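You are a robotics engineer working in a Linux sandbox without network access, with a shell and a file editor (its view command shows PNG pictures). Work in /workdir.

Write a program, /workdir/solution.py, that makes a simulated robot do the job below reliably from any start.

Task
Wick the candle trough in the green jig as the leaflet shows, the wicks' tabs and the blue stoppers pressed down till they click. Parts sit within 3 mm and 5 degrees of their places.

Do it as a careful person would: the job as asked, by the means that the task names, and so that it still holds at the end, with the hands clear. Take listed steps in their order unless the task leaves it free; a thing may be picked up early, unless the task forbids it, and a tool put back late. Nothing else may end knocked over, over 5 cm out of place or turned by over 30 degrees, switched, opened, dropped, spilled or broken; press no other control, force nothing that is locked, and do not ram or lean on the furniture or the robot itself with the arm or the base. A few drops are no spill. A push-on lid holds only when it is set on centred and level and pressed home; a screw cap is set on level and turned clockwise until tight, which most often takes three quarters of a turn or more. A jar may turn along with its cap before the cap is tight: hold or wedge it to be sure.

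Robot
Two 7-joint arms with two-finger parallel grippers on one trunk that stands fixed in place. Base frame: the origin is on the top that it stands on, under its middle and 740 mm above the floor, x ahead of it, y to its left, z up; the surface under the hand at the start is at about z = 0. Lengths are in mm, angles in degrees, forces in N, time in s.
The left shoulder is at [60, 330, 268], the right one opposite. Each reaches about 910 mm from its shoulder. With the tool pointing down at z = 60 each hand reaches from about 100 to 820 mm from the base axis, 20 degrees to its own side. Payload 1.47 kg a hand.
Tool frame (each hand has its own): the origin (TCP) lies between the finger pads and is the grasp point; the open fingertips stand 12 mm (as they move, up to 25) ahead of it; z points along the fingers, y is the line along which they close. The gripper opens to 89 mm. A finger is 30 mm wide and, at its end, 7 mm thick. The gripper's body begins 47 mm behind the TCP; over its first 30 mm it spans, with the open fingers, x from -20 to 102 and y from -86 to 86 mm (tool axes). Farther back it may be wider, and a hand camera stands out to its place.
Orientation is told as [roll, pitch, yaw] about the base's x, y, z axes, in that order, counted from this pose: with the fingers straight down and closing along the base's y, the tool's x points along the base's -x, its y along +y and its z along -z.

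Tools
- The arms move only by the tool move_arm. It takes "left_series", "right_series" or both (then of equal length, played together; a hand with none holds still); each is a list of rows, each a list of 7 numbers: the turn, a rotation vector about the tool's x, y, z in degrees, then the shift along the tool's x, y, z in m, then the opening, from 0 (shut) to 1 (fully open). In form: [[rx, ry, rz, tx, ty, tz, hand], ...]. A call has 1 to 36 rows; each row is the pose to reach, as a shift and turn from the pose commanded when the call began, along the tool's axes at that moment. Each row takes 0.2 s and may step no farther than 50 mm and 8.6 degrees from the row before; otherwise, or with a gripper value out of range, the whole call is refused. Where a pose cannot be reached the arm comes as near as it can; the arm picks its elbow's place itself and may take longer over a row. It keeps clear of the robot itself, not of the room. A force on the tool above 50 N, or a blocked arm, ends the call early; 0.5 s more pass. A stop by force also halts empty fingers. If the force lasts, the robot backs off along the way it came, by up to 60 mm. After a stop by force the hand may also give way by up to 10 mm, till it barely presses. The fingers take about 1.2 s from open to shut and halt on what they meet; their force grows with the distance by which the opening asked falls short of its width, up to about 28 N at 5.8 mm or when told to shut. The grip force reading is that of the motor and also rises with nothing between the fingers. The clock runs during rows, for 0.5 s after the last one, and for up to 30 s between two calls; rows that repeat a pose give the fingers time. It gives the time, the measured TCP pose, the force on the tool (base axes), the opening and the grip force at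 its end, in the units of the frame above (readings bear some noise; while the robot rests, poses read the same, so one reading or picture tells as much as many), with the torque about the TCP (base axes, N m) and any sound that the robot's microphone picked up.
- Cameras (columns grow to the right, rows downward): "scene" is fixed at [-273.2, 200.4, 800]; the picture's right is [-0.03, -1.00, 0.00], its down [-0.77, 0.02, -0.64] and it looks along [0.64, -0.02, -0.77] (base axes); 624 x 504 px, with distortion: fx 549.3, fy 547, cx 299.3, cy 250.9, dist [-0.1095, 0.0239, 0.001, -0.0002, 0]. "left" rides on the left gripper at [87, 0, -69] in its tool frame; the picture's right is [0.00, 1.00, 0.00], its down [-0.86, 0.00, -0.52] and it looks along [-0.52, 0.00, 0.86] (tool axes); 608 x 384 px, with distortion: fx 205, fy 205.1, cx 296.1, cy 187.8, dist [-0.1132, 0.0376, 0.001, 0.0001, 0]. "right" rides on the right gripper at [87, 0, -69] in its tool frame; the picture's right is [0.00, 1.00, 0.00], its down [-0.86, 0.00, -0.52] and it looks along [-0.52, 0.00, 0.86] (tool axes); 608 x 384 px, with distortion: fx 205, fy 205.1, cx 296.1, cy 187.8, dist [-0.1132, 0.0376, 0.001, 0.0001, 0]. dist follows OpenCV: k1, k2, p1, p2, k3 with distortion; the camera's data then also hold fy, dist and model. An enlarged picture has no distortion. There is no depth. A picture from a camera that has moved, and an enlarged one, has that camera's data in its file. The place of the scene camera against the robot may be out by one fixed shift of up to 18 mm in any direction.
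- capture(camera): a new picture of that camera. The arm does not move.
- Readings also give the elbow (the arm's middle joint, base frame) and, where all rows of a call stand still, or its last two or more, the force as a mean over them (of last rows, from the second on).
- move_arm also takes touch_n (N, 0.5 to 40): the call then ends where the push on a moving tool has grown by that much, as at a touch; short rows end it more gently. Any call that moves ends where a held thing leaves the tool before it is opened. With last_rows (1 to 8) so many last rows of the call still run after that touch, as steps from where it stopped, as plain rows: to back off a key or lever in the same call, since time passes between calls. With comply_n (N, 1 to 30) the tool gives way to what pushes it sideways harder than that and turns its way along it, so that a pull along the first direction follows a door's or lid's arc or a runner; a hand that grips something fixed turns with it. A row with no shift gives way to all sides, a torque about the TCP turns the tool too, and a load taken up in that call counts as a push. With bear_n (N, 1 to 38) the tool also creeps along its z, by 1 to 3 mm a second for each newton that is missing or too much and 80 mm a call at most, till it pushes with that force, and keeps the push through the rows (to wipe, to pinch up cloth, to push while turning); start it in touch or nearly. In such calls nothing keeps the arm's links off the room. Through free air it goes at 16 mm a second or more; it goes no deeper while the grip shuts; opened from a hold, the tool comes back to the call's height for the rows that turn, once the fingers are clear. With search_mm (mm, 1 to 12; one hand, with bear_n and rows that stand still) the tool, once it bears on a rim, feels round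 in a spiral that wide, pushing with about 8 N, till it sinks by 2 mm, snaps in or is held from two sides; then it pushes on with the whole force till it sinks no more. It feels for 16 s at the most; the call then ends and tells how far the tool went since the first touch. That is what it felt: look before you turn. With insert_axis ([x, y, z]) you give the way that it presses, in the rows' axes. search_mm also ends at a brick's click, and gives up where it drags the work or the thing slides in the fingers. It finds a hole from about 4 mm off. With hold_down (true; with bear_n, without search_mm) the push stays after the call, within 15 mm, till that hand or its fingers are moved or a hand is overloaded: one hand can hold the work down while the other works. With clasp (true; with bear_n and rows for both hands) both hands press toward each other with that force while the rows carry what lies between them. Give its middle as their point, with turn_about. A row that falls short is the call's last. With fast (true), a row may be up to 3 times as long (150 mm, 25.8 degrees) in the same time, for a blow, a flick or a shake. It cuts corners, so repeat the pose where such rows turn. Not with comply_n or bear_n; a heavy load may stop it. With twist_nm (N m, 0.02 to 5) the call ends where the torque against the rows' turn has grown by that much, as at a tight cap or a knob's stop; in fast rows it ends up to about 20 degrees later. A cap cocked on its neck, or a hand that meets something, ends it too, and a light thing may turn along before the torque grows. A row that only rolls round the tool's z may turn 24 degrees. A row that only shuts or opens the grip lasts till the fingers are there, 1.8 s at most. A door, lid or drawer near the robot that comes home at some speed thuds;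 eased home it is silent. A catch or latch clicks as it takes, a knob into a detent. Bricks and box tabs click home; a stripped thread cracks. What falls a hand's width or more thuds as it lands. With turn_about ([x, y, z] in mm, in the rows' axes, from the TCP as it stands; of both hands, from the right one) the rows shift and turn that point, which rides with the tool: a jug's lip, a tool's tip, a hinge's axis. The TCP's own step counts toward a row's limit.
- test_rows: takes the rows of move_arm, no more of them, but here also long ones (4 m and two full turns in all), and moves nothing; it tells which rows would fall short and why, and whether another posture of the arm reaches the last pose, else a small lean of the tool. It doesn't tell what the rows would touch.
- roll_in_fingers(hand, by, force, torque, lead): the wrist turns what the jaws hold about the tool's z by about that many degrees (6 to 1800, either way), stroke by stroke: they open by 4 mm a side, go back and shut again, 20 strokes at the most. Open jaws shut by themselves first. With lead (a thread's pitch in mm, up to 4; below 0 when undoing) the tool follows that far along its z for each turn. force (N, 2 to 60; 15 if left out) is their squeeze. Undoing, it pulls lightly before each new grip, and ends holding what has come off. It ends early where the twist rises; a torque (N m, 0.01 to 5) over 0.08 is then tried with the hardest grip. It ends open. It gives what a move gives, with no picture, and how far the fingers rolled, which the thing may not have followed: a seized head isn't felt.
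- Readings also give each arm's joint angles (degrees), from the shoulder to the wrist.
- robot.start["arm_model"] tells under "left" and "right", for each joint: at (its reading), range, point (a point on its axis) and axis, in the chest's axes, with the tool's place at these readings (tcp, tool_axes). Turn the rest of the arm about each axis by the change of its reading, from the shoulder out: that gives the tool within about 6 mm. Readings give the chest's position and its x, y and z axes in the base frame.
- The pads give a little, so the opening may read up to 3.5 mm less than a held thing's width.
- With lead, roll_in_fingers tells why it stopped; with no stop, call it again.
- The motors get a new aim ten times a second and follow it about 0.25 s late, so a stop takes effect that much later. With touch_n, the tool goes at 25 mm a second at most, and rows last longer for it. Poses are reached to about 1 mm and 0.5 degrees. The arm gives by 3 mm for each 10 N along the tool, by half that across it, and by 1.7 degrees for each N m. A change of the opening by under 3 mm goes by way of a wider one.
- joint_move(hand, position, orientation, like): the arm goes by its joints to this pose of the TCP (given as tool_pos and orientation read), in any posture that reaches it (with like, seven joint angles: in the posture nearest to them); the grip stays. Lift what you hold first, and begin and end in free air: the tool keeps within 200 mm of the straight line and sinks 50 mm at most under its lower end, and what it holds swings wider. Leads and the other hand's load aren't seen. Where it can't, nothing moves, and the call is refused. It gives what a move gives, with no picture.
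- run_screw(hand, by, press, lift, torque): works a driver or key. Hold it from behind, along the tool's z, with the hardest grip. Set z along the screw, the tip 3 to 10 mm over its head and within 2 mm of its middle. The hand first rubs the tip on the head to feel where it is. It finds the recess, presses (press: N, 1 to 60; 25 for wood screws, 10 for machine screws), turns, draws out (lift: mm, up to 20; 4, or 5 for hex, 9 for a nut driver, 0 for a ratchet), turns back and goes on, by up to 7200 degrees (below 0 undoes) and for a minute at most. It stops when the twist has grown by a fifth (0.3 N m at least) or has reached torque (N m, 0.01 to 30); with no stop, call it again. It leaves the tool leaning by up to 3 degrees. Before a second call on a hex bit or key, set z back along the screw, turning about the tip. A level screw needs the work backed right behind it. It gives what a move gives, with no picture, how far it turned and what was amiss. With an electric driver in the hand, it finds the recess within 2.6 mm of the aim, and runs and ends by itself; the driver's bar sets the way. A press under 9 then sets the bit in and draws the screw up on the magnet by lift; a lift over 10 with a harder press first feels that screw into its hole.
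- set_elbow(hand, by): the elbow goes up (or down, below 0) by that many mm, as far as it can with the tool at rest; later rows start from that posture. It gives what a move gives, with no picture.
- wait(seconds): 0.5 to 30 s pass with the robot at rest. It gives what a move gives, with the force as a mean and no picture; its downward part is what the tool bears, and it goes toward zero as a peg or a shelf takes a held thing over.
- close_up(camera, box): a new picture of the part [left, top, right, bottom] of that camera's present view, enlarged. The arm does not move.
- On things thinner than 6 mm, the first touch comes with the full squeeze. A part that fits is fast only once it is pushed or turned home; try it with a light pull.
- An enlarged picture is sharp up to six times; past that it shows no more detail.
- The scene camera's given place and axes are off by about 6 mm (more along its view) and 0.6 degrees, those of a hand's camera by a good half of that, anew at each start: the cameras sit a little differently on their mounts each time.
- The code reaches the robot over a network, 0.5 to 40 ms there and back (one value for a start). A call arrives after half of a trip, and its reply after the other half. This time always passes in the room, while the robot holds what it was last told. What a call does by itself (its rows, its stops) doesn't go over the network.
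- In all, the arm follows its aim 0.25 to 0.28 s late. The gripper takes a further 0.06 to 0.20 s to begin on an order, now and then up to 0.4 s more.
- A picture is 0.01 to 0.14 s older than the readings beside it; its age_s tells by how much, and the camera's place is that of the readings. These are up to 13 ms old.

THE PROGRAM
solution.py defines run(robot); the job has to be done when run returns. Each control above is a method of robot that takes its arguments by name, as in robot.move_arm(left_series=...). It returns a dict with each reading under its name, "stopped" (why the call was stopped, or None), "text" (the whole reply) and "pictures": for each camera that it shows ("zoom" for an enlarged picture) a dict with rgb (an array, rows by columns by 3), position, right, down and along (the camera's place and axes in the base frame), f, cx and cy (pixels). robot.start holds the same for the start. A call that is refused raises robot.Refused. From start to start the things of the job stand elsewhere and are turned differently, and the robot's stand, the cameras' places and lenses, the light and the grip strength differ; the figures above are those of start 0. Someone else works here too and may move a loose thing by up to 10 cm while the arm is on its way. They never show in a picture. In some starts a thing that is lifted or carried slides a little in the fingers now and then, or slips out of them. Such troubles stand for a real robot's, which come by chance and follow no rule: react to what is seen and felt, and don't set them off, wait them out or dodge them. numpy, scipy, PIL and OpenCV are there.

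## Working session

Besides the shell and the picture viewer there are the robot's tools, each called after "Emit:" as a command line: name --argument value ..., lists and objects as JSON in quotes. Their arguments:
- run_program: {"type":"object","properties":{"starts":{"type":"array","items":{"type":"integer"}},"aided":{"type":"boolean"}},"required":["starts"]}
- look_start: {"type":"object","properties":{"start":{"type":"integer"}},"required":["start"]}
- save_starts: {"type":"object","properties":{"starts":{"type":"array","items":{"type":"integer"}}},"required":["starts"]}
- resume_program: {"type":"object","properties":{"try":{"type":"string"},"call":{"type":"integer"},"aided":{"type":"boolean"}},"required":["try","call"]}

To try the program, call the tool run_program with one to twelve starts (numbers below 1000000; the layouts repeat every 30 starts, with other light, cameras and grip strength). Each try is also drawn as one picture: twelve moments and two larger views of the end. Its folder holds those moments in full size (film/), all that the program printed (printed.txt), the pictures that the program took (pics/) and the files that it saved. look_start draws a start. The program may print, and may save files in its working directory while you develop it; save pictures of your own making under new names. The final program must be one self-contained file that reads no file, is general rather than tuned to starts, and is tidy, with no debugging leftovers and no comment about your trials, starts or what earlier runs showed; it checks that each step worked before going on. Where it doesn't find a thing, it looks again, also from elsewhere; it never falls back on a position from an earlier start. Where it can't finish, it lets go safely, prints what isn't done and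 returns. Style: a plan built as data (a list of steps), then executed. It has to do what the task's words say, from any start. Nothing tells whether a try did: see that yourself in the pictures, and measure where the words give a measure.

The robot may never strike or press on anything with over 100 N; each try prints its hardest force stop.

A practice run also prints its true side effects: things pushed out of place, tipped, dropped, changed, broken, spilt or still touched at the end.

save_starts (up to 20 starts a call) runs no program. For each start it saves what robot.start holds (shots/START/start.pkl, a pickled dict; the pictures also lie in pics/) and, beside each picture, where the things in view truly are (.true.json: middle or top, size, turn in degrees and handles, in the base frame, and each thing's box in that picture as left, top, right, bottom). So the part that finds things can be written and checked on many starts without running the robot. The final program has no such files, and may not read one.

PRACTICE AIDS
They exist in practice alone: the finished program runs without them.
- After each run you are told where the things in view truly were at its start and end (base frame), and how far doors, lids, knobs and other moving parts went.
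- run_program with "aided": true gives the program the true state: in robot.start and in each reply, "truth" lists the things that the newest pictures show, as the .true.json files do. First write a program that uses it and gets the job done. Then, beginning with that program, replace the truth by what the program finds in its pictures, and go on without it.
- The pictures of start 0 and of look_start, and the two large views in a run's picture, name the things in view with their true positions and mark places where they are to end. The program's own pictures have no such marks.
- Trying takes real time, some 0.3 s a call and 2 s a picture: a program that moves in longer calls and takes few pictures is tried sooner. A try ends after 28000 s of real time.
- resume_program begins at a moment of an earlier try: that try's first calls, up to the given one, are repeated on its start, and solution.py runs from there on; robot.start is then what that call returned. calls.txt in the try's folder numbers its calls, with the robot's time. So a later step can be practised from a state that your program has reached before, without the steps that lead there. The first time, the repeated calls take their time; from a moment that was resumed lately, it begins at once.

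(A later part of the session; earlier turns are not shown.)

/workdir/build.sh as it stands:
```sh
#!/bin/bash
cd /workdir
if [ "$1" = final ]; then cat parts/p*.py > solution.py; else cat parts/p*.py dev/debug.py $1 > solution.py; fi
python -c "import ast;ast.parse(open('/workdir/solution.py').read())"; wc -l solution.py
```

```bash
cd /workdir; cat parts/p9_recover.py; cat parts/p7_cell.py
```

```text
# ---------------------------------------------------------------- finding a thing again

ASLANT = (10, 10, 10, 0, 10, 10)  # a long part may have come down with one end on something
TUMBLED = (4, 4, 4, 20, 20, 0)


def look_round(cell, middle, span):
    """Pictures of the bench within span of a point, slanting in from four sides or as many as a hand gets to."""
    views = []
    for hand in (cell.active, cell.other(cell.active)):
        if len(views) < 3:
            cell.use(hand)
            for yaw in yaw_of(hand.aim @ FINGERS_DOWN) + np.array([0, 90, 180, 270]):
                yaws = yaw + np.array([0, -25, 25])
                if (cell.visit(hand, middle, 150 + span, yaws, (-25, -12))
                        or cell.visit(hand, middle, 200 + span, yaws, (0, 25))):
                    views.append(hand.look(middle + np.vstack([box((-span, span), (-span, span), (0,)), 90 * UP])))
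    return views


def find_flat(cell, thing, views, middle, span):
    """Looks for the jig, the trough, the bar or a part's holder; true if the thing is then in view."""
    target = thing.holder or thing
    near = cell.bench_top(0) & (norm(GRID - middle[:2], axis=2) < 1.5 * span)
    for _, place in Survey(views, cell.hiding("leaflet")).find(PATTERNS[target.name.split()[-1]], near, 2):
        if thing.holder:
            place, match = fit(target.shape, place, views, reach=14)
        else:
            place, match = fit(target.shape, raised(place, 6), views, ASLANT, 16)
        if match > (0.55 if thing.kind else 0.3):
            cell.shift(target, place if thing.kind else flat(*place[:2, 3], 0, yaw_of(place)))
            return not thing.holder or measure(cell, thing, views, 4)
    return False


class Sighting:
    """Tells, for points in space, how well several pictures agree on a wick or stopper that is not accounted for."""

    def __init__(self, cell, name, views, middle):
        self.views, self.images, self.cell = views, [], cell
        self.known = [part for thing in cell.all(name, "loose", "seated") for part in thing.solids()]
        for view in views:
            image = view.colours["blue"]
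            if name == "wick":
                scale = view.focal[0] / norm(view.camera[:3, 3] - middle)
                level = view.rgb.min(2)
                ground = cv2.morphologyEx(level, cv2.MORPH_OPEN, np.ones((int(4 * scale + 4) | 1,) * 2, "u1"))
                image = ramp((level - ground) / (np.maximum(ground, np.median(level)) + 30), 0.05, 0.3)
                image *= 1 - 0.7 * np.maximum(view.colours["green"], view.colours["purple"])
            self.images.append(np.where(view.sight(cell.hiding("leaflet")) == FAR, image, -1).astype("f4"))

    def at(self, points):
        """points is (rows, columns, 3); the picture that agrees best is left out, since it may show mere glare."""
        values = np.array([sample(image, view.project(points)[0], -1) for view, image in zip(self.views, self.images)])
        seen, values = values > -0.1, np.maximum(values, 0)
        score = (values.sum(0) - values.max(0)) / np.maximum(seen.sum(0) - 1, 1.5)
        on_bench = (abs(moved(inv(self.cell.bench), points)[..., :2]) < self.cell.half).all(2)
        return score * on_bench * (distance(self.known, points) > 4) * (points[..., 2] > -1)

    def best(self, middle, span, pitch, count):
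        """The points over the bench round middle at which the pictures agree best, and their scores."""
        steps = np.arange(-span, span, pitch)
        plane, found = middle + np.stack(np.meshgrid(steps, steps, [0]), -1)[:, :, 0], []
        for z in np.arange(1, 80, pitch):
            score = self.at(plane + z * UP).ravel()
            top = np.argsort(-score)[:count]
            found.append(np.column_stack([plane.reshape(-1, 3)[top] + z * UP, score[top]]))
        found = np.vstack(found)
        found = found[np.argsort(-found[:, 3])[:count]]
        return found[:, :3], found[:, 3]


def stood(cell, point):
    """The place of an upright wick whose stem passes through a point: in a pocket, or on whatever is below."""
    pockets = moved(cell.one("wick holder").place, [(x, 0, 6) for x in SLOTS])
    below = point * (1, 1, 0) + np.arange(max(point[2], 1))[:, None] * UP
    floor = below[distance(cell.solids(), below) <= 0, 2].max()
    return flat(*point[:2], 6 if norm((pockets - point)[:, :2], axis=1).min() < 4 else floor)


def stray_wicks(sighting, middle, span):
    """The poses of a wick along the best wick-long line; unless that is upright, the tab may be at either end."""
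    points = sighting.best(middle, span, 1.5, 1000)[0]
    a, b = points[np.random.default_rng(0).integers(len(points), size=(2, 60000))]
    keep = np.nonzero(abs(norm(b - a, axis=1) - 55) < 35)[0][:6000]
    if not keep.size:
        return []
    axes = (b - a)[keep] / norm((b - a)[keep], axis=1, keepdims=True)
    lines = (a + b)[keep, None] / 2 + np.arange(-96, 97, 3)[:, None] * axes[:, None]
    sums = np.cumsum(sighting.at(lines), 1)
    score = 2 * (sums[:, 35:-5] - sums[:, 5:-35]) - (sums[:, 40:] - sums[:, :-40])
    if score.max() <= 5:
        return []
    line, start = np.unravel_index(score.argmax(), score.shape)
    centre = lines[line, start + 20] + 1.5 * axes[line]
    if abs(axes[line, 2]) > 0.98:
        return [stood(sighting.cell, centre)]
    return [pointing(centre - WICK_LENGTH / 2 * axis, axis) for axis in (axes[line], -axes[line])]


def stray_stoppers(sighting, middle, span):
    """The poses in which a stopper may rest at the best blue blob."""
    points, score = sighting.best(middle, span, 2.5, 150)
    near = cdist(points, points) < 11
    blob = near[(near @ score).argmax()]
    if score[blob].sum() < 20:
        return []
    centre = np.average(points[blob], 0, score[blob])
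    attitudes = [(0, 0), (0, 180), *itertools.product(range(0, 360, 45), (49, 90))]
    return [flat(*centre, yaw) @ pose(turn=(0, lean, 0)) @ flat(z=-6) for yaw, lean in attitudes]


def hovering(cell, thing, place):
    """How far a stopper at that place would be above or inside what bears it; its holder's holes take its spigot."""
    holes = moved(cell.one("stopper holder").place, [(x, 0, 14) for x in SLOTS])
    if thing.name != "stopper" or lean_of(place) < 10 and norm(holes - place[:3, 3], axis=1).min() < 3:
        return 0
    return abs(distance(cell.solids(but=thing), np.vstack(bodies(thing.name, place))).min())


def find_stray(cell, thing, views, middle, span):
    """Looks for a wick or a stopper that may lie anyhow, then looks closer; true if it is found."""
    strays, centre = (stray_wicks, flat(z=45)) if thing.name == "wick" else (stray_stoppers, flat(z=6))
    holder = cell.one(thing.name + " holder")
    if norm(holder.place[:3, 3] - middle) < span + 40:
        place, match = fit(holder.shape, holder.place, views, reach=8)
        cell.shift(holder, place if match > 0.5 else holder.place)
    guesses = strays(Sighting(cell, thing.name, views, middle), middle, span)
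    if guesses:
        middle, span = (guesses[0] @ centre)[:3, 3] * (1, 1, 0), centre[2, 3] + 20
        views = look_round(cell, middle + 10 * UP, span)
        guesses = strays(Sighting(cell, thing.name, views, middle), middle, span) if len(views) > 1 else []
    fits = [fit(thing.shape, guess, views, TUMBLED, 4, pivot=guess @ centre) for guess in guesses]
    place, match = max(fits, key=lambda each: each[1] - 0.04 * hovering(cell, thing, each[0]), default=(None, 0))
    if match < (0.66 if thing.name == "wick" else 0.5):
        return False
    standing, middle = lean_of(place) < 7, (place @ centre)[:3, 3]
    thing.place = pointing(middle, UP if standing else place[:3, 2]) @ inv(centre)
    if standing and thing.name == "wick":
        thing.place = stood(cell, middle)
    thing.state, thing.holder = "loose" if standing else "fallen", None
    return True


def search(cell, thing):
    """Looks for a lost thing round where it was last, then farther and farther out."""
    last, small = thing.place[:3, 3] * (1, 1, 0), thing.name in ("wick", "stopper")
    tiles = [np.r_[point, 0] for point in GRID[::60, ::60][cell.bench_top(40)[::60, ::60]] if norm(point) < 800]
    tiles.sort(key=lambda tile: norm(tile - last))
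    for middle, span in [(last, 110), (last, 200), *((tile, 170) for tile in tiles)]:
        views = look_round(cell, middle, span)
        if len(views) > 1 and (thing.holder or not small) and find_flat(cell, thing, views, middle, span):
            thing.state = "loose"
        if thing.state != "lost" or len(views) > 1 and small and find_stray(cell, thing, views, middle, span):
            return
    raise Hopeless(f"the {thing.name} is nowhere to be seen")


# ---------------------------------------------------------------- the things and where they are

# width: between the fingers; opening: to take it; release: to let it go; floor: height of the fingertips over its foot;
# turns: in how many steps it may be turned; spots: x, y at which it may be taken when it stands; pinches: where on its
# axis it may be taken when it has fallen over; balls: x, y, z, radius that fill it.
Kind = namedtuple("Kind", "width height opening release floor turns spots pinches balls")
KINDS = {
    "trough": Kind(56, 46, 84, 70, 14, 2, [(0, 0)], (), [(x, 0, 23, 34) for x in (-66, -33, 0, 33, 66)]),
    "wick": Kind(2.5, WICK_LENGTH, 24, 16, 66, 12, [(0, 0)], (20, 35, 50, 65, 80),
                 [(0, 0, 4, 10), (0, 0, 30, 4), (0, 0, 55, 4)]),
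    "bar": Kind(22, 8, 46, 30, -4, 2, [(x, 0) for x in (0, -35, 35, -70, 70)], (),
                [(x, 0, 4, 12) for x in np.linspace(-105, 105, 13)]),
    "stopper": Kind(15, 13, 27, 24, 2, 12, [(0, 0)], (5,), [(0, 0, 4, 10)]),
}
BY_ONE_WALL = KINDS["trough"]._replace(width=4, opening=22, release=16, floor=20, spots=[(0, -26), (0, 26)])


class Thing:
    """state is "loose", "fallen", "held", "lost" or "seated"; home is where it was last taken from."""

    def __init__(self, name, place, holder=None):
        self.name, self.place, self.home, self.holder = name, place, place, holder
        self.kind, self.shape, self.long = KINDS.get(name), SHAPES[name], name in ("trough", "bar")
        self.state, self.mishaps = "loose", 0
        self.in_hand = self.play = self.step = None

    def bodies(self):
        return bodies(self.name, self.place)

    def solids(self):
        parts = TROUGH_SHELL if self.name == "trough" else self.shape[0][1] + self.shape[0][2]
        return [solid(self.place @ pose((part.min(0) + part.max(0)) / 2), np.ptp(part, axis=0) / 2) for part in parts]

    def surroundings(self, margin):
        """The corners of a box round it."""
        points = np.vstack(self.shape[0][1] + self.shape[0][2])
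        return moved(self.place, box(*zip(points.min(0) - (margin, margin, 0), points.max(0) + (margin, margin, 0))))


class Cell:
    """The robot's hands and what is known of the bench."""

    def __init__(self, robot):
        self.robot, self.things, self.walls, self.sounds, self.knocks = robot, [], [], [], 0
        self.hands = [Hand(self, side) for side in ("left", "right")]
        self.active, self.bench, self.half, self.bare = self.hands[0], None, None, None

    def all(self, name, *states):
        return [thing for thing in self.things if thing.name == name and (not states or thing.state in states)]

    def one(self, name):
        return self.all(name)[0]

    def other(self, hand):
        return self.hands[hand is self.hands[0]]

    def shift(self, thing, place):
        """Notes a thing's new place; what stands in it goes along."""
        place = max((place, place @ flat(yaw=180)), key=lambda each: each[:3, 0] @ thing.place[:3, 0])
        for each in self.things:
            if each.holder is thing:
                each.place = place @ inv(thing.place) @ each.place
        thing.place = place

    def space(self, hand, alone=False):
        """The obstacles for a hand; if alone, the other arm is taken to have stepped aside as far as it can."""
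        face, other = self.one("leaflet").place @ pose((0, -96, 0), (61, 0, 0)), self.other(hand)
        large = [*self.walls, solid(face @ flat(0, 152, -85), (215, 152, 85), 10)]
        if alone:
            large.append(solid(pose(other.chain.foot), (0, 0, 400), 75))
        else:
            centres, radii = other.chain.balls(other.joints, hand_balls(other.width))
            large += [solid(pose(centre), (0, 0, 0), radius + 12) for centre, radius in zip(centres[0], radii)
                      if radius > 15]
        return Space(large, self.solids())

    def solids(self, but=None):
        """The bench, then the low things that rest on it."""
        things = [thing for thing in self.things if thing.state not in ("held", "lost") and thing.name != "leaflet"]
        return [BENCH] + [part for thing in things if thing is not but for part in thing.solids()]

    def hiding(self, *names):
        """The parts of those things that may hide another."""
        return [part for name in names for thing in self.all(name, "loose", "seated") for part in thing.bodies()]

    def sweep(self, shift, turn):
        """Shifts and turns both hands about their wrists; returns a picture from each."""
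        wrist = flat(z=-246)
        steps = [wrist @ pose(k * np.array(shift), k * np.array(turn)) @ inv(wrist) for k in np.arange(1, 13) / 12]
        rows = [row(step, FULL_OPENING) for step in steps]
        self.hands[0].call(self.robot.move_arm, left_series=rows, right_series=rows)
        views = [hand.look() for hand in self.hands]
        for hand in self.hands:
            hand.aim = hand.tool
        return views

    def survey(self):
        """Raises both hands, tips their cameras towards the robot, rolls them if need be, and finds all roughly."""
        views = self.sweep((0, 0, -60), (0, 0, 0))
        for turn in ((0, 45, 0), (0, 0, 45), (0, 0, -90)):
            views += self.sweep((0, 0, 0), turn)
            for hand in self.hands:
                hand.eye.tune([view for view in views if view.eye is hand.eye])
            if self.map_bench(Survey(views)):
                break
        else:
            raise Hopeless("the bench and the leaflet on it can't be made out")
        survey = Survey(views, self.hiding("leaflet"))
        self.bare = (survey.votes("wood", 0) > 0.6 * survey.votes(None, 0) + 0.1) & self.bench_top(0)
        for name in ("jig", "trough", "bar"):
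            place = survey.find(PATTERNS[name], self.bench_top(20))[0][1]
            self.things.append(Thing(name, raised(place, 12 if name == "bar" else 0)))
        places = [place for _, place in survey.find(PATTERNS["holder"], self.bench_top(20), 2)]
        blue = survey.votes("blue", 22)
        places.sort(key=lambda place: blue[within(place, (65, 20))].sum())
        for name, height, place in zip(("wick", "stopper"), (6, 14), places):
            holder = Thing(name + " holder", place)
            self.things += [holder] + [Thing(name, place @ flat(x, 0, height), holder) for x in SLOTS]

    def map_bench(self, survey):
        """Finds the bench top, the leaflet and the walls at the bench's sides; false if the leaflet isn't seen."""
        self.bench, self.half = survey.bench()
        place = survey.find(PATTERNS["leaflet"], self.bench_top(70), turns=360)[0][1]
        place, match = fit(SHAPES["leaflet"], place, survey.views, (10, 10, 0, 0, 0, 3), 14)
        if match < 0.22:
            return False
        self.things.append(Thing("leaflet", place))
        wall, seen = survey.votes("wall", 0), survey.votes(None, 0)
        for turn, (ahead, across) in zip((0, 90, 180, 270), (self.half, self.half[::-1]) * 2):
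            edge = self.bench @ flat(yaw=turn) @ flat(ahead)
            strip = within(edge @ flat(110), (80, across))
            if wall[strip].sum() >= 0.55 * seen[strip].sum():
                self.walls.append(solid(edge @ flat(500), (500, 3000, 3000)))
        return True

    def bench_top(self, margin):
        return within(self.bench, self.half - margin)

    def open_spots(self, near):
        """A few places on bare wood: well away from walls and things, ahead of the robot and not far from a point."""
        space = self.space(self.active, True)
        free = cv2.distanceTransform(self.bare.astype("u1"), cv2.DIST_L2, 3)[::5, ::5] * CELL
        points = np.dstack([GRID[::5, ::5], np.zeros(free.shape)])
        free = np.minimum(free, distance(space.small[1:], points))
        score = 4 * np.minimum(free, 70) + np.minimum(distance(space.large + STAND, points + 100 * UP), 200)
        score += np.minimum(points[..., 0], 220) - 0.3 * norm(points - near, axis=2)
        score[free < 25] = -np.inf
        spots = []
        while len(spots) < 4 and np.isfinite(score.max()):
            spots.append(points[np.unravel_index(score.argmax(), score.shape)])
            score[norm(points - spots[-1], axis=2) < 120] = -np.inf
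        return spots

    def use(self, hand, postures=()):
        """Makes a hand the working one: the other arm steps aside for the bench and for these postures."""
        self.active = hand
        self.park(self.other(hand), postures)
        if not hand.eye.calibrated and self.one("jig").state != "lost":
            self.calibrate(hand)

    def park(self, hand, postures):
        """Draws an arm up and away from the work and from where the other arm is going, unless it is well away."""
        chain, balls = hand.chain, hand.balls()
        choices = chain.random.uniform((-165, -60, -20, 35, 0, 40, 0), (165, 20, 20, 140, 0, 110, 0), (800, 7))
        choices = np.vstack([hand.joints, choices + hand.joints * np.eye(7)[6]])
        centres, radii = chain.balls(choices, balls)
        centres, radii = centres[:, radii > 20], radii[radii > 20]

        def crowding(points, sizes, wanted):
            gaps = (cdist(centres.reshape(-1, 3), points) - sizes).min(1).reshape(len(choices), -1) - radii
            return (np.maximum(0, 1 - gaps / wanted) ** 2).sum(1)

        work = [thing.place[:3, 3] + z * UP for thing in self.things for z in (150, 300, 450)
                if thing.name == "jig" or thing.kind and thing.state != "seated"]
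        cost = 20 * crowding(work, 0, 300)
        if len(postures):
            theirs, sizes = self.other(hand).chain.balls(np.array(postures), balls)
            cost += 150 * crowding(theirs[:, sizes > 20].reshape(-1, 3), np.tile(sizes[sizes > 20], len(theirs)), 130)
        free = chain.clearance(choices, balls, self.space(hand))
        cost += 3 * np.maximum(0, 50 - free) + 0.15 * norm((centres - chain.foot)[..., :2], axis=2).max(1)
        cost += 0.1 * abs(choices - hand.joints).sum(1) + 0.05 * centres[..., 2].max(1)
        cost[1:] += np.where(free[1:] > 15, 25, np.inf)
        for index in np.argsort(cost)[:8]:
            try:
                return hand.travel(choices[index]) if index else None
            except Trouble:
                continue

    def in_sight(self, hand, tools, point):
        """Whether the hand's camera, at these tool poses, would see a point past the mast and the leaflet."""
        cameras = (np.array(tools) @ hand.mount)[:, None, :3, 3]
        rays = point + np.linspace(0.15, 1, 20)[:, None] * (cameras - point)
        return distance(STAND + self.space(hand, True).large, rays).min(1) > 6

    def visit(self, hand, point, away, yaws, tilts):
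        """Brings the camera to where it sees a point from that far away, clear of the fingers; false if it can't."""
        seen = hand.mount[:3, 3] + away * np.array([-0.26, 0, 0.966])
        tools = [flat(*point, yaw) @ pose(turn=(0, tilt, 0)) @ FINGERS_DOWN @ pose(-seen)
                 for yaw in yaws for tilt in tilts]
        tracks = [[tool] for tool, free in zip(tools, self.in_sight(hand, tools, point)) if free]
        try:
            return bool(tracks) and hand.reach(tracks) >= 0
        except Trouble:
            return False

    def calibrate(self, hand):
        """Views the jig from all round, which tells both where it is and how the camera sits."""
        jig, views = self.one("jig"), []
        hand.grip(FULL_OPENING)
        for count, yaw in enumerate(yaw_of(hand.aim @ FINGERS_DOWN) + np.arange(0, 360, 60)):
            away, tilts = (280, (15, 25)) if count % 2 else (205, (0, -10))
            point, near = jig.place[:3, 3] + 20 * UP, yaw + np.array([0, -20, 20])
            if self.visit(hand, point, away, near, tilts) or self.visit(hand, point, away + 60, near, (0, 20, 40)):
                views.append(hand.look(jig.surroundings(10)))
        hiding = self.hiding("trough", "bar", "leaflet")
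        place, match = fit(jig.shape, jig.place, views, reach=16, hiding=hiding, calibrate=True) if views else (0, 0)
        if len(views) < 3 or match < 0.5:
            hand.eye.fix = np.eye(4)
            jig.state = "loose" if self.other(hand).eye.calibrated else "lost"
            raise Trouble(f"the {hand.side} camera can't make out the jig")
        jig.place, hand.eye.calibrated = place, True
```

```bash
cd /workdir; cat parts/p6_hand.py; cat parts/p5_chain.py
```

```text
# ---------------------------------------------------------------- one hand

FULL_OPENING = 89.0
BALL = np.vstack([ring(np.cos(a), np.sin(a))[::4] for a in np.radians([-70, -35, 0, 35, 70])])


def row(change, opening):
    return [*turn_of(change).tolist(), *(change[:3, 3] / 1000).tolist(), opening / FULL_OPENING]


class Hand:
    """Moves one arm, keeps track of its commanded pose and takes its pictures."""

    def __init__(self, cell, side):
        self.cell, self.robot, self.side = cell, cell.robot, side
        self.chain = Chain(self.robot.start, side)
        self.note(self.robot.start)
        self.aim, self.opening, self.load = self.tool, FULL_OPENING, None
        picture = self.robot.start["pictures"][side]
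        axes = Rotation.from_matrix(np.transpose([picture[key] for key in ("right", "down", "along")]))
        camera = pose(picture["position"], axes.as_rotvec(degrees=True))
        self.eye, self.mount = Eye(), inv(self.tool) @ camera
        self.lens = View(picture, self.eye, camera)

    def note(self, reply):
        turn = Rotation.from_euler("xyz", reply[self.side + "_orientation"], degrees=True).as_rotvec(degrees=True)
        self.tool = pose(reply[self.side + "_tool_pos"], turn) @ FINGERS_DOWN
        self.joints = np.array(reply[self.side + "_joint angles"], float)
        self.width, self.force = reply[self.side + "_gripper_width"], np.array(reply[self.side + "_force"])

    def call(self, control, **arguments):
        """Runs one of the robot's controls and says why it stopped, if it did."""
        before = self.tool
        try:
            reply = control(**arguments)
        except self.robot.Refused as refusal:
            raise Trouble(f"a move of the {self.side} arm was refused: {refusal}") from None
        for hand in self.cell.hands:
            hand.note(reply)
        self.cell.sounds += re.findall("snap|pop", "".join(re.findall("^heard.*", reply["text"], re.MULTILINE)))
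        stopped = reply["stopped"] or ""
        if self.load and ("left the tool" in stopped or self.width < self.load.kind.width / 2 - 0.2):
            self.aim, halfway = self.tool, flat(*(before - self.tool)[:3, 3] / 2) @ self.tool
            self.load.place, self.load.state = halfway @ self.load.in_hand, "lost"
            name, self.load = self.load.name, None
            raise Slipped(f"the {name} left the fingers")
        if stopped and not re.search("as was asked|left the tool", stopped):
            self.aim = self.tool
            self.cell.knocks += 1
            if self.cell.knocks == 3:
                raise Hopeless("the arms keep meeting something unseen")
        return stopped

    def rows(self, goal, step):
        """Rows along the straight way to goal that ease into it."""
        change = inv(self.aim) @ goal
        length = max(norm(change[:3, 3]), 4 * norm(turn_of(change)), 1e-6)
        left, stride = [0.0], min(1.0, step)
        while left[-1] + stride < length:
            left.append(left[-1] + stride)
            stride = min(2 * stride, step)
        shares = 1 - np.array(left[::-1]) / length
        return [row(pose(share * change[:3, 3], share * turn_of(change)), self.opening) for share in shares]

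    def glide(self, goal, step=25.0, touch=None, give=False):
        """Goes straight to goal by up to step mm a row; true if a push of touch N ended that early."""
        start = self.aim
        step = max(step, max(apart(start, goal), 4 * norm(turn_of(inv(start) @ goal))) / 30)
        options = {"touch_n": touch} if touch else {}
        stopped = self.call(self.robot.move_arm, **{self.side + "_series": self.rows(goal, step)}, **options)
        if stopped and "as was asked" in stopped:
            way, change = goal[:3, 3] - start[:3, 3], inv(start) @ goal
            share = np.clip((self.tool - start)[:3, 3] @ way / max(way @ way, 1e-6), 0, 1)
            self.aim = start @ pose(share * change[:3, 3], share * turn_of(change))
            return True
        if stopped or apart(self.tool, goal) > (12 if touch or give else 6):
            self.aim = self.tool
            raise Trouble(f"the {self.side} hand did not get where it was sent ({stopped or 'out of reach'})")
        self.aim = goal
        return False

    def settle(self, goal):
        """Nudges the hand till it reads as right over goal, since the joints stick and slip by a millimetre."""
        for count in range(8):
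            error = (goal - self.tool)[:2, 3]
            if norm(error) < 0.35:
                return
            lead = np.clip((self.aim - goal)[:2, 3] + 0.6 * error, -1, 1)
            self.glide(flat(*lead, 0.3 * (count % 2)) @ goal, 2, give=True)

    def rise(self, height, step=25.0):
        """Goes straight up to that height, unless it is there already."""
        if height > self.aim[2, 3]:
            self.glide(raised(self.aim, height - self.aim[2, 3]), step)

    def can_glide(self, *goals):
        """Whether the arm, as it stands, can go straight through these poses."""
        rows = [row(inv(self.aim) @ goal, self.opening) for goal in goals]
        return "fall short" not in " ".join(self.robot.test_rows(**{self.side + "_series": rows}))

    def grip(self, opening):
        self.opening = opening
        self.call(self.robot.move_arm, **{self.side + "_series": [row(np.eye(4), opening)]})

    def balls(self):
        """The balls of the hand and of what it holds."""
        balls = hand_balls(self.width)
        if self.load:
            own = np.array(self.load.kind.balls, float)
            balls = np.vstack([balls, np.column_stack([moved(self.load.in_hand, own[:, :3]), own[:, 3]])])
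        return balls

    def travel(self, joints):
        """Goes to a posture along a free way, in short hops so that the robot keeps to that way."""
        route = self.chain.route(self.joints, joints, self.balls(), self.cell.space(self), 85 if self.load else 150)
        for start, end in zip(route, route[1:]):
            hops = 1 + int(max(abs(end - start)[:6].max() / 40, abs(end - start)[6] / 120))
            for posture in np.linspace(start, end, hops + 1)[1:]:
                goal = self.chain.forward(posture)[0]
                angles = Rotation.from_matrix((goal @ FINGERS_DOWN)[:3, :3]).as_euler("xyz", degrees=True)
                stopped = self.call(self.robot.joint_move, hand=self.side, position=goal[:3, 3].tolist(),
                                    orientation=angles.tolist(), like=posture.tolist())
                self.aim = self.tool if stopped else goal
                if stopped:
                    raise Trouble(f"the {self.side} arm was stopped: {stopped}")

    def reach(self, tracks, extra=0.0, balls=None):
        """Goes to the start of the best of some tracks and returns its index."""
        balls = hand_balls(self.opening) if balls is None else balls
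        cost, joints = self.chain.postures(np.array(tracks), balls, self.cell.space(self), self.joints)
        cost, reason = cost + extra, f"the {self.side} hand can't get there"
        for index in np.argsort(cost)[:5]:
            if np.isinf(cost[index]):
                break
            try:
                self.travel(joints[index, 0])
            except Slipped:
                raise
            except Trouble as trouble:
                reason = str(trouble)
                continue
            if len(tracks[index]) == 1 or self.can_glide(*tracks[index][1:]):
                return index
        raise Trouble(reason)

    def look(self, points=None):
        """A picture from where the hand is: enlarged round some points, or the whole view."""
        self.call(self.robot.wait, seconds=1.0)
        low, high = np.zeros(2), self.lens.size
        if points is not None:
            pixels = self.lens.project(points, self.tool @ self.mount @ self.eye.fix)[0]
            size = np.clip(np.ptp(pixels, axis=0) + 12, self.lens.size / 6, self.lens.size)
            low = np.clip((pixels.min(0) + pixels.max(0) - size) / 2, 0, self.lens.size - size)
            high = low + size
        if ((high - low) / self.lens.size).max() > 0.6:
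            picture = self.robot.capture(camera=self.side)["pictures"][self.side]
        else:
            box_ = [int(value) for value in (*low, *high)]
            picture = self.robot.close_up(camera=self.side, box=box_)["pictures"]["zoom"]
        return View(picture, self.eye, self.tool @ self.mount, self.robot_parts())

    def robot_parts(self):
        """The convex parts of the robot that may show in this hand's picture."""
        parts = [moved(self.tool, part) for part in finger_parts(self.width)]
        for to_local, half, radius in STAND:
            points = moved(inv(to_local), (box(*zip(-half, half))[:, None] + radius * BALL).reshape(-1, 3))
            parts.append(np.maximum(points, (-FAR, -FAR, 0)))
        for hand in self.cell.hands:
            centres, radii = hand.chain.balls(hand.joints, hand_balls(hand.width))
            count = 13 if hand is self else len(radii)
            parts += [centre + radius * BALL for centre, radius in zip(centres[0, :count], radii)]
        return parts


# ---------------------------------------------------------------- kinematics and free space

Space = namedtuple("Space", "large small")  # solids to keep well away from, and solids that the fingers work among


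def solid(place, half, radius=0.0):
    """An obstacle: a box with these half sizes, padded by radius."""
    return inv(place).astype("f4"), np.array(half, "f4"), radius


def distance(solids, points):
    """How far points are from the nearest solid."""
    least = np.full(points.shape[:-1], 1e3, "f4")
    for to_local, half, radius in solids:
        x, y, z = (abs(points @ to_local[i, :3] + to_local[i, 3]) - half[i] for i in range(3))
        outside = np.sqrt(np.maximum(x, 0) ** 2 + np.maximum(y, 0) ** 2 + np.maximum(z, 0) ** 2)
        least = np.minimum(least, outside + np.minimum(np.maximum(np.maximum(x, y), z), 0) - radius)
    return least


BENCH = solid(flat(z=-500), (3000, 3000, 500))

# The robot's fixed parts: the mast with its foot, plate and head, and the feet of the arms.
STAND = [solid(flat(z=0), (0, 0, 10), 50), solid(flat(z=60), (0, 0, 10), 40), solid(flat(-11, 0, 105), (86, 24, 8), 3),
         solid(pose((-92, 0, 490), (0, -13.7, 0)), (0, 0, 390), 21), solid(flat(-170, 0, 930), (60, 100, 60), 40),
         solid(flat(60, 330), (0, 0, 150), 58), solid(flat(60, -330), (0, 0, 150), 58)]

# Balls that fill the links of an upright arm: link, ahead of its foot, towards the mast, height, radius.
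LINK_BALLS = np.array([
    (1, 0, 0, 210, 52), (1, 0, 0, 268, 54), (1, 0, 60, 268, 56),
    (2, 0, 72, 285, 54), (2, 0, 72, 345, 54), (2, 0, 35, 385, 54), (2, 0, 0, 400, 52), (2, 0, 0, 450, 50),
    (3, 12, 25, 500, 50), (3, 12, -25, 500, 50), (3, 52, 55, 561, 50), (3, 52, 0, 561, 48), (3, 52, -55, 561, 50),
    (4, 20, 45, 620, 48), (4, 20, -45, 620, 48), (4, -15, 20, 670, 48), (4, -15, -20, 670, 48), (4, -25, 0, 730, 46),
    (5, -25, 0, 780, 44), (5, -25, 35, 840, 40), (5, -25, -35, 840, 40), (5, -25, 40, 900, 42), (5, -25, -40, 900, 42),
    (6, -65, 0, 903, 44), (6, -101, 0, 903, 44), (6, -101, 0, 945, 43), (6, -101, 0, 985, 42)], float)


def fingertip(opening):
    """How far the fingertips stand ahead of the tool point."""
    return np.sqrt(55 ** 2 - (opening / 2 - 8.7) ** 2) - 30


def finger_parts(opening):
    """The convex parts of the gripper that its own camera sees, in the tool frame."""
    tip, gap = fingertip(opening), opening / 2
    parts = [box((-28, 28), (-52, 52), (-47, -75))]
    for side in (-1, 1):
        parts += [box((-15.5, 15.5), (side * gap, side * (gap + 7.5)), (tip + 0.5, tip - 40)),
                  box((-15.5, 15.5), (side * (gap + 5), side * (gap + 15)), (tip - 10, tip - 45)),
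                  box((-19, 19), (side * (gap + 4), side * (60 + 0.6 * gap)), (tip - 33, -75))]
    return parts


def hand_balls(opening):
    """Balls (x, y, z, radius in the tool frame) that fill the gripper and its camera."""
    tip, gap = fingertip(opening), opening / 2
    balls = [(0, 0, -72, 29), (0, 0, -100, 33), (-40, 0, -88, 22), (-40, 0, -108, 22),
             (94, 0, -84, 22), (52, 0, -114, 11), (70, 0, -102, 11)]
    for side in (-1, 1):
        balls += [(0, side * 25, -72, 29), (0, side * 22, -100, 33), (0, side * 14, -128, 39), (0, side * 16, -162, 39),
                  (0, side * (gap + 16), tip - 45, 16), (0, side * (44 + 0.6 * gap), tip - 72, 17)]
        balls += [(x, side * (gap + 6), tip - back, 7) for x in (-8, 8) for back in (7, 22)]
    return np.array(balls, float)


class Chain:
    """One arm's kinematics and rough shape."""

    def __init__(self, start, side):
        model, chest = start["arm_model"][side], np.array(start["chest position"], float)
        self.home, self.limits = np.array(model["at"], float), np.array(model["range"], float)
        self.points = np.array(model["point"], float) + chest
        self.axes = np.array(model["axis"], float) / norm(model["axis"], axis=1, keepdims=True)
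        self.cross = np.cross(np.eye(3), self.axes[:, None])
        self.tool = pose(np.array(model["tcp"]) + chest)
        self.tool[:3, :3] = Rotation.from_matrix(np.array(model["tool_axes"]).T).as_matrix()
        self.foot = self.points[0] * (1, 1, 0)
        self.link = LINK_BALLS[:, 0].astype(int)
        upright = LINK_BALLS[:, 1:4] * (1, -np.sign(self.foot[1]), 1) + self.foot
        back = inv(self.links(np.zeros((1, 7)))[0, self.link])
        self.centres = np.einsum("kij,kj->ki", back[:, :3, :3], upright) + back[:, :3, 3]
        self.random = np.random.default_rng(0)

    def links(self, joints):
        """How each link has moved from its home posture; joints is (n, 7)."""
        angle = np.radians(joints - self.home)[..., None, None]
        step = np.tile(np.eye(4), (len(joints), 7, 1, 1))
        step[..., :3, :3] += np.sin(angle) * self.cross + (1 - np.cos(angle)) * (self.cross @ self.cross)
        step[..., :3, 3] = self.points - np.einsum("nkij,kj->nki", step[..., :3, :3], self.points)
        links = [np.tile(np.eye(4), (len(joints), 1, 1))]
        for joint in range(7):
            links.append(links[-1] @ step[:, joint])
        return np.stack(links, 1)

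    def forward(self, joints):
        return self.links(np.atleast_2d(joints))[:, 7] @ self.tool

    def solve(self, goals, joints, rounds=20):
        """Joint angles near the given ones for tool poses, and whether they reach them."""
        joints = np.array(joints, float)
        for _ in range(rounds):
            links = self.links(joints)
            tool = links[:, 7] @ self.tool
            axes = np.einsum("nkij,kj->nki", links[:, :7, :3, :3], self.axes)
            points = np.einsum("nkij,kj->nki", links[:, :7, :3, :3], self.points) + links[:, :7, :3, 3]
            turn = goals[..., :3, :3] @ tool[:, :3, :3].transpose(0, 2, 1)
            spin = (turn - turn.transpose(0, 2, 1))[:, (2, 0, 1), (1, 2, 0)] / 2
            angle = np.arctan2(norm(spin, axis=1), (np.trace(turn, axis1=1, axis2=2) - 1) / 2)
            error = np.hstack([(goals[..., :3, 3] - tool[:, :3, 3]) / 300,
                               spin * (angle / (norm(spin, axis=1) + 1e-12))[:, None]])
            slopes = np.concatenate([np.cross(axes, tool[:, None, :3, 3] - points) / 300, axes], 2)
            normal = slopes.transpose(0, 2, 1) @ slopes + 1e-3 * np.eye(6)
            change = np.degrees(slopes @ np.linalg.solve(normal, error[..., None]))[..., 0]
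            joints += change / np.maximum(1, abs(change).max(1, keepdims=True) / 35)
        return joints, norm(error, axis=1) < 2e-3

    def slack(self, joints):
        return np.minimum(joints - self.limits[:, 0], self.limits[:, 1] - joints)

    def balls(self, joints, hand):
        """The centres and radii of the balls of the links, then of the hand."""
        links = self.links(np.atleast_2d(joints))
        own, tool = links[:, self.link], links[:, 7] @ self.tool
        arm = np.einsum("nkij,kj->nki", own[..., :3, :3], self.centres) + own[..., :3, 3]
        tip = hand[:, :3] @ tool[:, :3, :3].transpose(0, 2, 1) + tool[:, None, :3, 3]
        return np.hstack([arm, tip]).astype("f4"), np.r_[LINK_BALLS[:, 4], hand[:, 3]].astype("f4")

    def room(self, joints, hand, space):
        """How near the arm comes to large things and to itself (n), and each of its balls to small things (n, k)."""
        centres, radii = self.balls(joints, hand)
        link = np.r_[self.link, np.full(len(hand), 7)]
        large = distance(space.large, centres) - radii
        large[:, link == 1] = 1e3
        large[:, link > 2] = np.minimum(large, distance(STAND, centres) - radii)[:, link > 2]
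        a, b = np.nonzero((link[:, None] >= link + 3) & (link[:, None] >= 5))
        own = norm(centres[:, a] - centres[:, b], axis=2) - radii[a] - radii[b]
        return np.minimum(large.min(1), own.min(1)), distance(space.small, centres[:, link > 3]) - radii[link > 3]

    def clearance(self, joints, hand, space):
        large, small = self.room(joints, hand, space)
        return np.minimum(large, small.min(1))

    def postures(self, tracks, hand, space, now):
        """For tracks (n, k) of tool poses, the cost and the joint angles (n, k, 7) of the best posture for each."""
        swings = np.array([-75, -35, 0, 35, 75])
        goals = np.repeat(tracks, len(swings), 0)
        wrist = goals[:, 0, :3, 3] - 246 * goals[:, 0, :3, 2] - self.foot
        bearing = np.degrees(np.arctan2(wrist[:, 1], wrist[:, 0])) * self.axes[0, 2]
        swing = np.tile(swings, len(tracks))
        joints = np.tile([0.0, -15, 0, 115, 0, 80, 0], (len(goals), 1))
        joints[:, 0], joints[:, 2] = bearing + swing, -swing
        joints, good = self.solve(goals[:, 0], joints, 25)
        path = [(joints + 180) % 360 - 180]
        for k in range(1, tracks.shape[1]):
            joints, reached = self.solve(goals[:, k], path[-1], 6)
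            path.append(joints)
            good &= reached
        path = np.stack(path, 1)
        slack = self.slack(path).min(1)
        good &= slack.min(1) > 4
        cost = np.where(good, 0.0, np.inf)
        if good.any():
            large, small = self.room(path[good].reshape(-1, 7), hand, space)
            large, small = large.reshape(good.sum(), -1).min(1), small.reshape(good.sum(), path.shape[1], -1).min(1)
            cost[good] = np.where((large > 4) & (small.min(1) > -2), 0.04 * np.maximum(0, 40 - large) ** 2, np.inf)
            cost[good] += 0.2 * np.maximum(0, 10 - small).sum(1)
        cost += (np.maximum(0, 20 - slack).sum(1) + np.maximum(0, 20 - abs(path[:, :, 5])).max(1)
                 + abs(path[:, 0, [2, 4]]) @ (0.06, 0.04))
        if now is not None:
            cost += 0.04 * abs(path[:, 0] - now).sum(1)
        cost = cost.reshape(len(tracks), -1)
        return cost.min(1), path.reshape(cost.shape + path.shape[1:])[np.arange(len(cost)), cost.argmin(1)]

    def passes(self, start, goal, hand, space, need, most_tilt):
        """Whether the joints can go straight from start to goal with that clearance and tilt of the hand."""
        line = np.linspace(start, goal, 2 + int(abs(goal - start)[:6].max() / 2 + abs(goal - start)[6] / 8))
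        return tilt_of(self.forward(line)).max() <= most_tilt and self.clearance(line, hand, space).min() >= need

    def route(self, start, goal, hand, space, most_tilt):
        """Postures from start to goal between which the joints can go straight."""
        ends = np.array([start, goal])
        need = min(15, self.clearance(ends, hand, space).min() - 2)
        lifted = [self.solve(raised(self.forward(ends), by), ends, 10)[0] for by in (30, 70, 130, 220)]
        share = self.random.random((600, 1))
        spread = self.random.normal(size=(600, 7)) * self.random.choice([8, 20, 40], (600, 1))
        between = np.vstack([*lifted, start + share * (goal - start) + spread])
        between = between[(self.slack(between).min(1) > 4) & (tilt_of(self.forward(between)) < most_tilt - 15)]
        nodes = np.vstack([ends, between[self.clearance(between, hand, space) > need + 5][:200]])
        places = self.forward(nodes)[:, :3, 3]
        weights = norm(nodes[:, None] - nodes, axis=2) + 0.4 * norm(places[:, None] - places, axis=2) + 10
        checked = set()
        for _ in range(900):
            lengths, before = dijkstra(weights, indices=1, return_predecessors=True)
            if np.isinf(lengths[0]):
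                break
            path = [0]
            while path[-1] != 1:
                path.append(before[path[-1]])
            for a, b in zip(path, path[1:]):
                if (a, b) not in checked and not self.passes(nodes[a], nodes[b], hand, space, need, most_tilt):
                    weights[a, b] = weights[b, a] = np.inf
                    if min(a, b) > 1:  # so that the search moves on to other postures
                        weights[[a, b]] += 50
                        weights[:, [a, b]] += 50
                    break
                checked.add((a, b))
            else:
                return nodes[path]
        raise Trouble("no free way for the arm")
```

View /workdir/runs/044_start27/film.png

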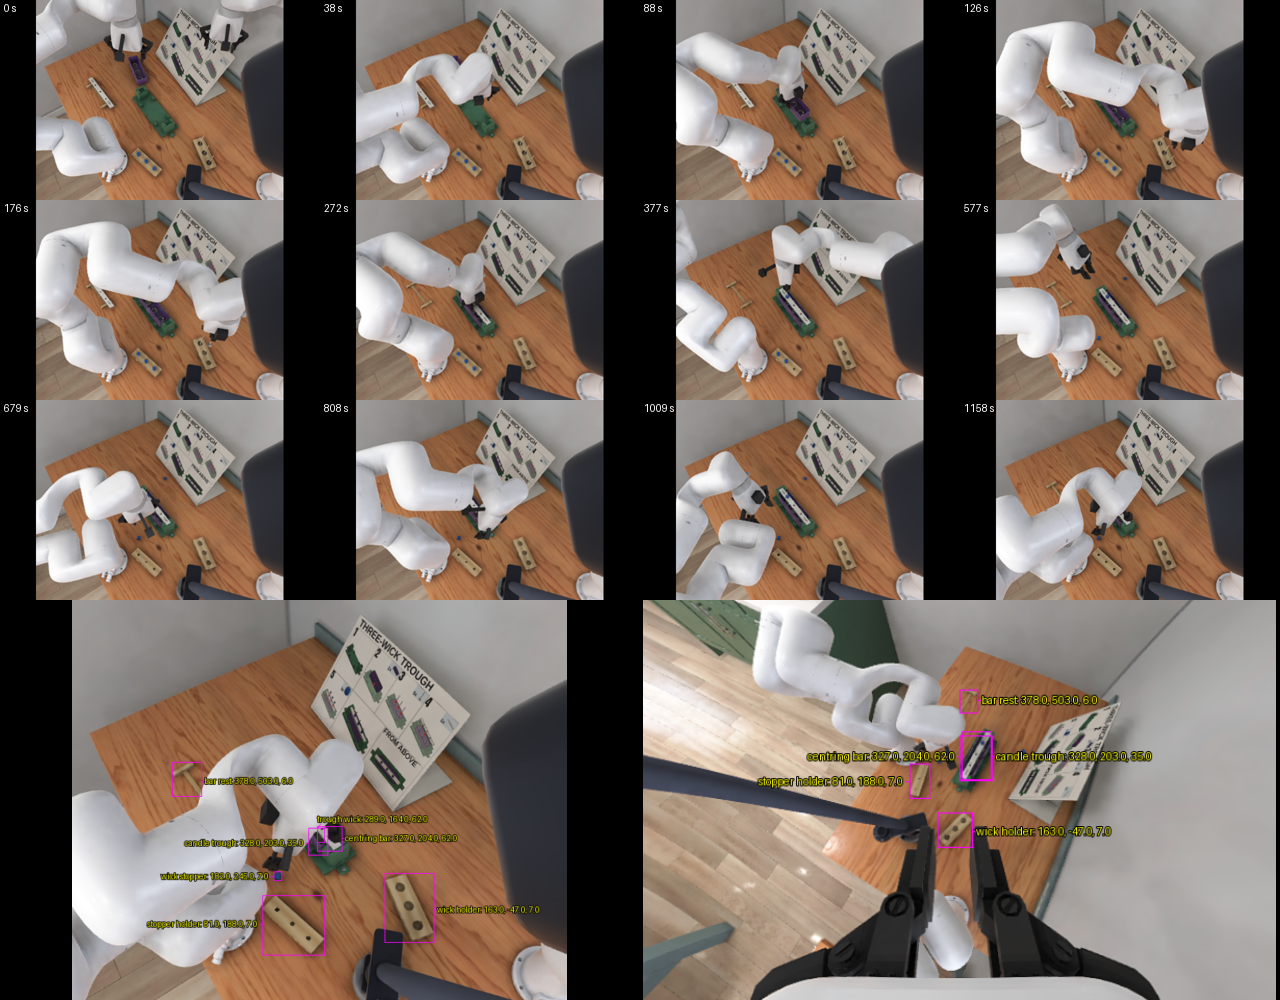

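```bash
cd /workdir; cat dev/debug.py; cat dev/lg.sh; sed -n 1,5p runs/044_start27/calls.txt; ls runs/044_start27; ls runs/044_start27/pics | wc -l; grep -n -i "stop\|left the" runs/044_start27/calls.txt | head -40
```

```text
# ======== development wrapper (not part of the solution)
import time as _time, pickle as _pickle, traceback as _tb, builtins as _b
np.set_printoptions(suppress=True, precision=2, linewidth=200)
_log = open('log.txt', 'w'); _T0 = _time.time(); _N = [0, 0]; _TRUTH = [[]]
def _say(*a):
    _b.print('%4.0f' % (_time.time() - _T0), *a, file=_log, flush=True)
def print(*a):
    _b.print(*a); _say('##', *a)
def _show(T): return '%s y%.1f l%.1f' % (T[:3, 3], yaw_of(T), lean_of(T))
def _draw(view, shape, place, hiding=()):
    im = np.ascontiguousarray(np.clip(view.rgb, 0, 255).astype('u1')[:, :, ::-1])
    pts, nrm, found, st = find_edges(view, place, shape, view.sight(hiding), 0.6, False)
    if len(pts):
        px = view.project(moved(place, pts))[0]; e = abs(((px - found) * nrm).sum(1))
        for a, s, x in zip(px, st, e): cv2.circle(im, tuple((a * 16).astype(int).tolist()), 10, (0, 255, 0) if s > .2 and x < 1.5 else (0, 0, 255), -1, 16, 4)
    return im
_fit = fit
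def fit(shape, guess, views, play=FLAT, reach=12.0, hiding=(), pivot=None, calibrate=False):
    place, match = _fit(shape, guess, views, play, reach, hiding, pivot, calibrate)
    name = ([k for k, v in SHAPES.items() if v is shape or v[0] is shape[0] or v[-1] is shape[0]] or ['other'])[0]
    _N[1] += 1
    _pickle.dump(dict(name=name, shape=shape, guess=guess, views=[v.number for v in views], play=play, reach=reach, hiding=hiding, pivot=pivot, place=place, fix=[v.eye.fix for v in views]), open('f%03d.pkl' % _N[1], 'wb'))
    for k, v in enumerate(views[:6]): cv2.imwrite('f%03d_%d.jpg' % (_N[1], k), _draw(v, shape, place, hiding), [1, 88])
    ref = inv(pivot) if pivot is not None else np.eye(4)
    _say('  fit%03d' % _N[1], name, 'q%.2f' % match, _show(ref @ place), 'd', (ref @ place - ref @ guess)[:3, 3], ('CAL %s %s' % (views[0].eye.fix[:3, 3], turn_of(views[0].eye.fix)) if calibrate else ''))
    if play is SLIDING: _say('## slid?', name, (ref @ place - ref @ guess)[:3, 3], 'q%.2f' % match)
    return place, match
_vinit = View.__init__
def _view_init(self, picture, eye, mount, robot_parts=()):
    _vinit(self, picture, eye, mount, robot_parts)
    _N[0] += 1; self.number = _N[0]
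    _pickle.dump((dict(picture, mount=mount, rgb=cv2.imencode('.png', picture['rgb'])[1]), eye.cast, eye.fix, [np.asarray(p, 'f4') for p in robot_parts]), open('v%03d.pkl' % _N[0], 'wb'))
View.__init__ = _view_init
class _Spy:
    def __init__(s, robot): s._r = robot; s.start = robot.start; s.Refused = robot.Refused; s.n = 0
    def __getattr__(s, name):
        def call(**kw):
            s.n += 1
            try: r = getattr(s._r, name)(**kw)
            except s.Refused as e:
                _say(s.n, name, 'REFUSED', e); raise
            if 'truth' in r: _TRUTH[0] = r['truth']
            if 'pop' in r['text']: _say('## POP at call', s.n)
            if name in ('move_arm', 'joint_move'):
                h = kw.get('hand') or ('left' if 'left_series' in kw else 'right')
                extra = [l for l in r['text'].split('\n') if not l.startswith(('left_', 'right_', 'chest', 'time_s', 'left joints', 'right joints', 'stopped'))]
                _say(s.n, name[:5], h[0], 't%.0f' % r['time_s'], r[h + '_tool_pos'], np.round(r[h + '_orientation']).astype(int), 'F', r[h + '_force'], 'w', r[h + '_gripper_width'],
                     ('q %s dq %.0f' % (np.round(r[h + '_joint angles']).astype(int), abs(np.array(kw['like']) - r[h + '_joint angles']).max()) if 'like' in kw else 'n%d' % len(kw[h + '_series'])),
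                     'touch %s' % kw['touch_n'] if 'touch_n' in kw else '', 'STOP ' + r['stopped'][:40] if r['stopped'] else '', ' '.join(extra)[:150])
            elif name == 'test_rows' and 'fall short' in ' '.join(r): _say(s.n, name, r['text'][:300])
            return r
        return call
def _mark(cell, step):
    things = [dict(vars(t), holder=cell.things.index(t.holder) if t.holder else None, kind=None, shape=None, step=PLAN.index(t.step) if t.step else None) for t in cell.things]
    hands = [dict(aim=h.aim, opening=h.opening, load=cell.things.index(h.load) if h.load else None, eye=vars(h.eye)) for h in cell.hands]
    snap = dict(things=things, hands=hands, walls=cell.walls, bench=cell.bench, half=cell.half, bare=cell.bare, sounds=cell.sounds, step=PLAN.index(step),
                active=cell.hands.index(cell.active) if cell.active else None, truth=_TRUTH[0],
                start=cell.robot.start)
    _pickle.dump(snap, open('s%03d.pkl' % cell.robot.n, 'wb'))
def _restore(robot, snap):
    now, robot.start = robot.start, snap['start']; cell = Cell(robot)
    cell.walls, cell.bench, cell.half, cell.sounds = snap['walls'], snap['bench'], snap['half'], snap['sounds']
    cell.bare = snap['bare'] if 'bare' in snap else cell.bench_top(30)
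    cell.things = [Thing(t['name'], t['place']) for t in snap['things']]
    for t, d in zip(cell.things, snap['things']):
        vars(t).update({k: v for k, v in d.items() if k not in ('kind', 'shape')}, holder=None if d['holder'] is None else cell.things[d['holder']], step=None if d.get('step') is None else PLAN[d['step']])
    for h, d in zip(cell.hands, snap['hands']):
        h.aim, h.opening, h.load = d['aim'], d['opening'], None if d['load'] is None else cell.things[d['load']]; vars(h.eye).update(d['eye']); h.note(now)
    cell.active = cell.hands[snap['active'] or 0]
    return cell
_look_round = look_round
def look_round(cell, middle, span):
    views = _look_round(cell, middle, span); seen = {}
    _pickle.dump(dict(views=[v.number for v in views], middle=middle, span=span, truth=_TRUTH[0], bench=cell.bench, half=cell.half, things=[(t.name, t.place, t.state) for t in cell.things]), open('h%03d.pkl' % cell.robot.n, 'wb'))
    _say('## look_round h%03d' % cell.robot.n, middle, span, len(views))
    return views
_RESUME = None
_run = run
def run(robot):
    spy = _Spy(robot)
    try:
        if _RESUME:
            import base64, zlib
            spy.n, snap = _RESUME[0], _pickle.loads(zlib.decompress(base64.b64decode(_RESUME[1])))
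            _go_on(_restore(spy, snap), snap['step'])
        else: _run(spy)
    except Exception:
        print(_tb.format_exc()[-500:])
    print('real time %.0f' % (_time.time() - _T0))
def _go_on(cell, k):
    for step in PLAN[k:]: carry_out(cell, step)
_find_stray = find_stray
def find_stray(cell, thing, views, middle, span):
    found = _find_stray(cell, thing, views, middle, span)
    c = moved(thing.place, (0, 0, 45 if thing.name == 'wick' else 4))
    T = [t for t in _TRUTH[0] if t['name'] == ('trough wick' if thing.name == 'wick' else 'wick stopper')]
    _say('## stray', thing.name, found, thing.state, c, 'lean %.0f' % lean_of(thing.place), 'truth', min([t['centre'] for t in T], key=lambda p: norm(p - c), default=None))
    return found
_choose = choose
def choose(cell, thing, holds, aims, barred):
    r = _choose(cell, thing, holds, aims, barred)
    if r: _say("## STEP", thing.name, thing.state, r[0], "lean %.0f" % lean_of(r[3][0]), 'n', len(r[3]), 'open', r[2].kind.opening)
    return r
_STEP = [None]; _carry_out = carry_out; _back_off = back_off
def carry_out(cell, step):
    _STEP[0] = step; _mark(cell, step); _carry_out(cell, step)
def back_off(cell):
    _back_off(cell); _mark(cell, _STEP[0] or PLAN[0])
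#!/bin/bash
# lg.sh run  : short event log
grep '##' /workdir/runs/$1/log.txt | sed 's/np.float64//g; s/\.0)//g; s/[(),]//g; s/## //; s/ \+/ /g; s/; trying again//' | grep -vE "check (wick|stopper|bar)|^ ?[0-9]+ slid|STEP [a-z]+ loose" | cut -c1-150 | uniq -f1
1 3.0 s move_arm
2 4.5 s wait
3 4.6 s capture
4 6.2 s wait
5 6.2 s capture
calls.txt
film
film.png
pics
printed.txt
solution.py
334
```

```bash
cd /workdir; cp solution.py /tmp/final_044.py; ./build.sh; wc -l solution.py; du -sh runs; df -h /workdir | tail -1
```

```text
1828 solution.py
1828 solution.py
12G	runs
/dev/vda        252G   14G   68G  17% /
```

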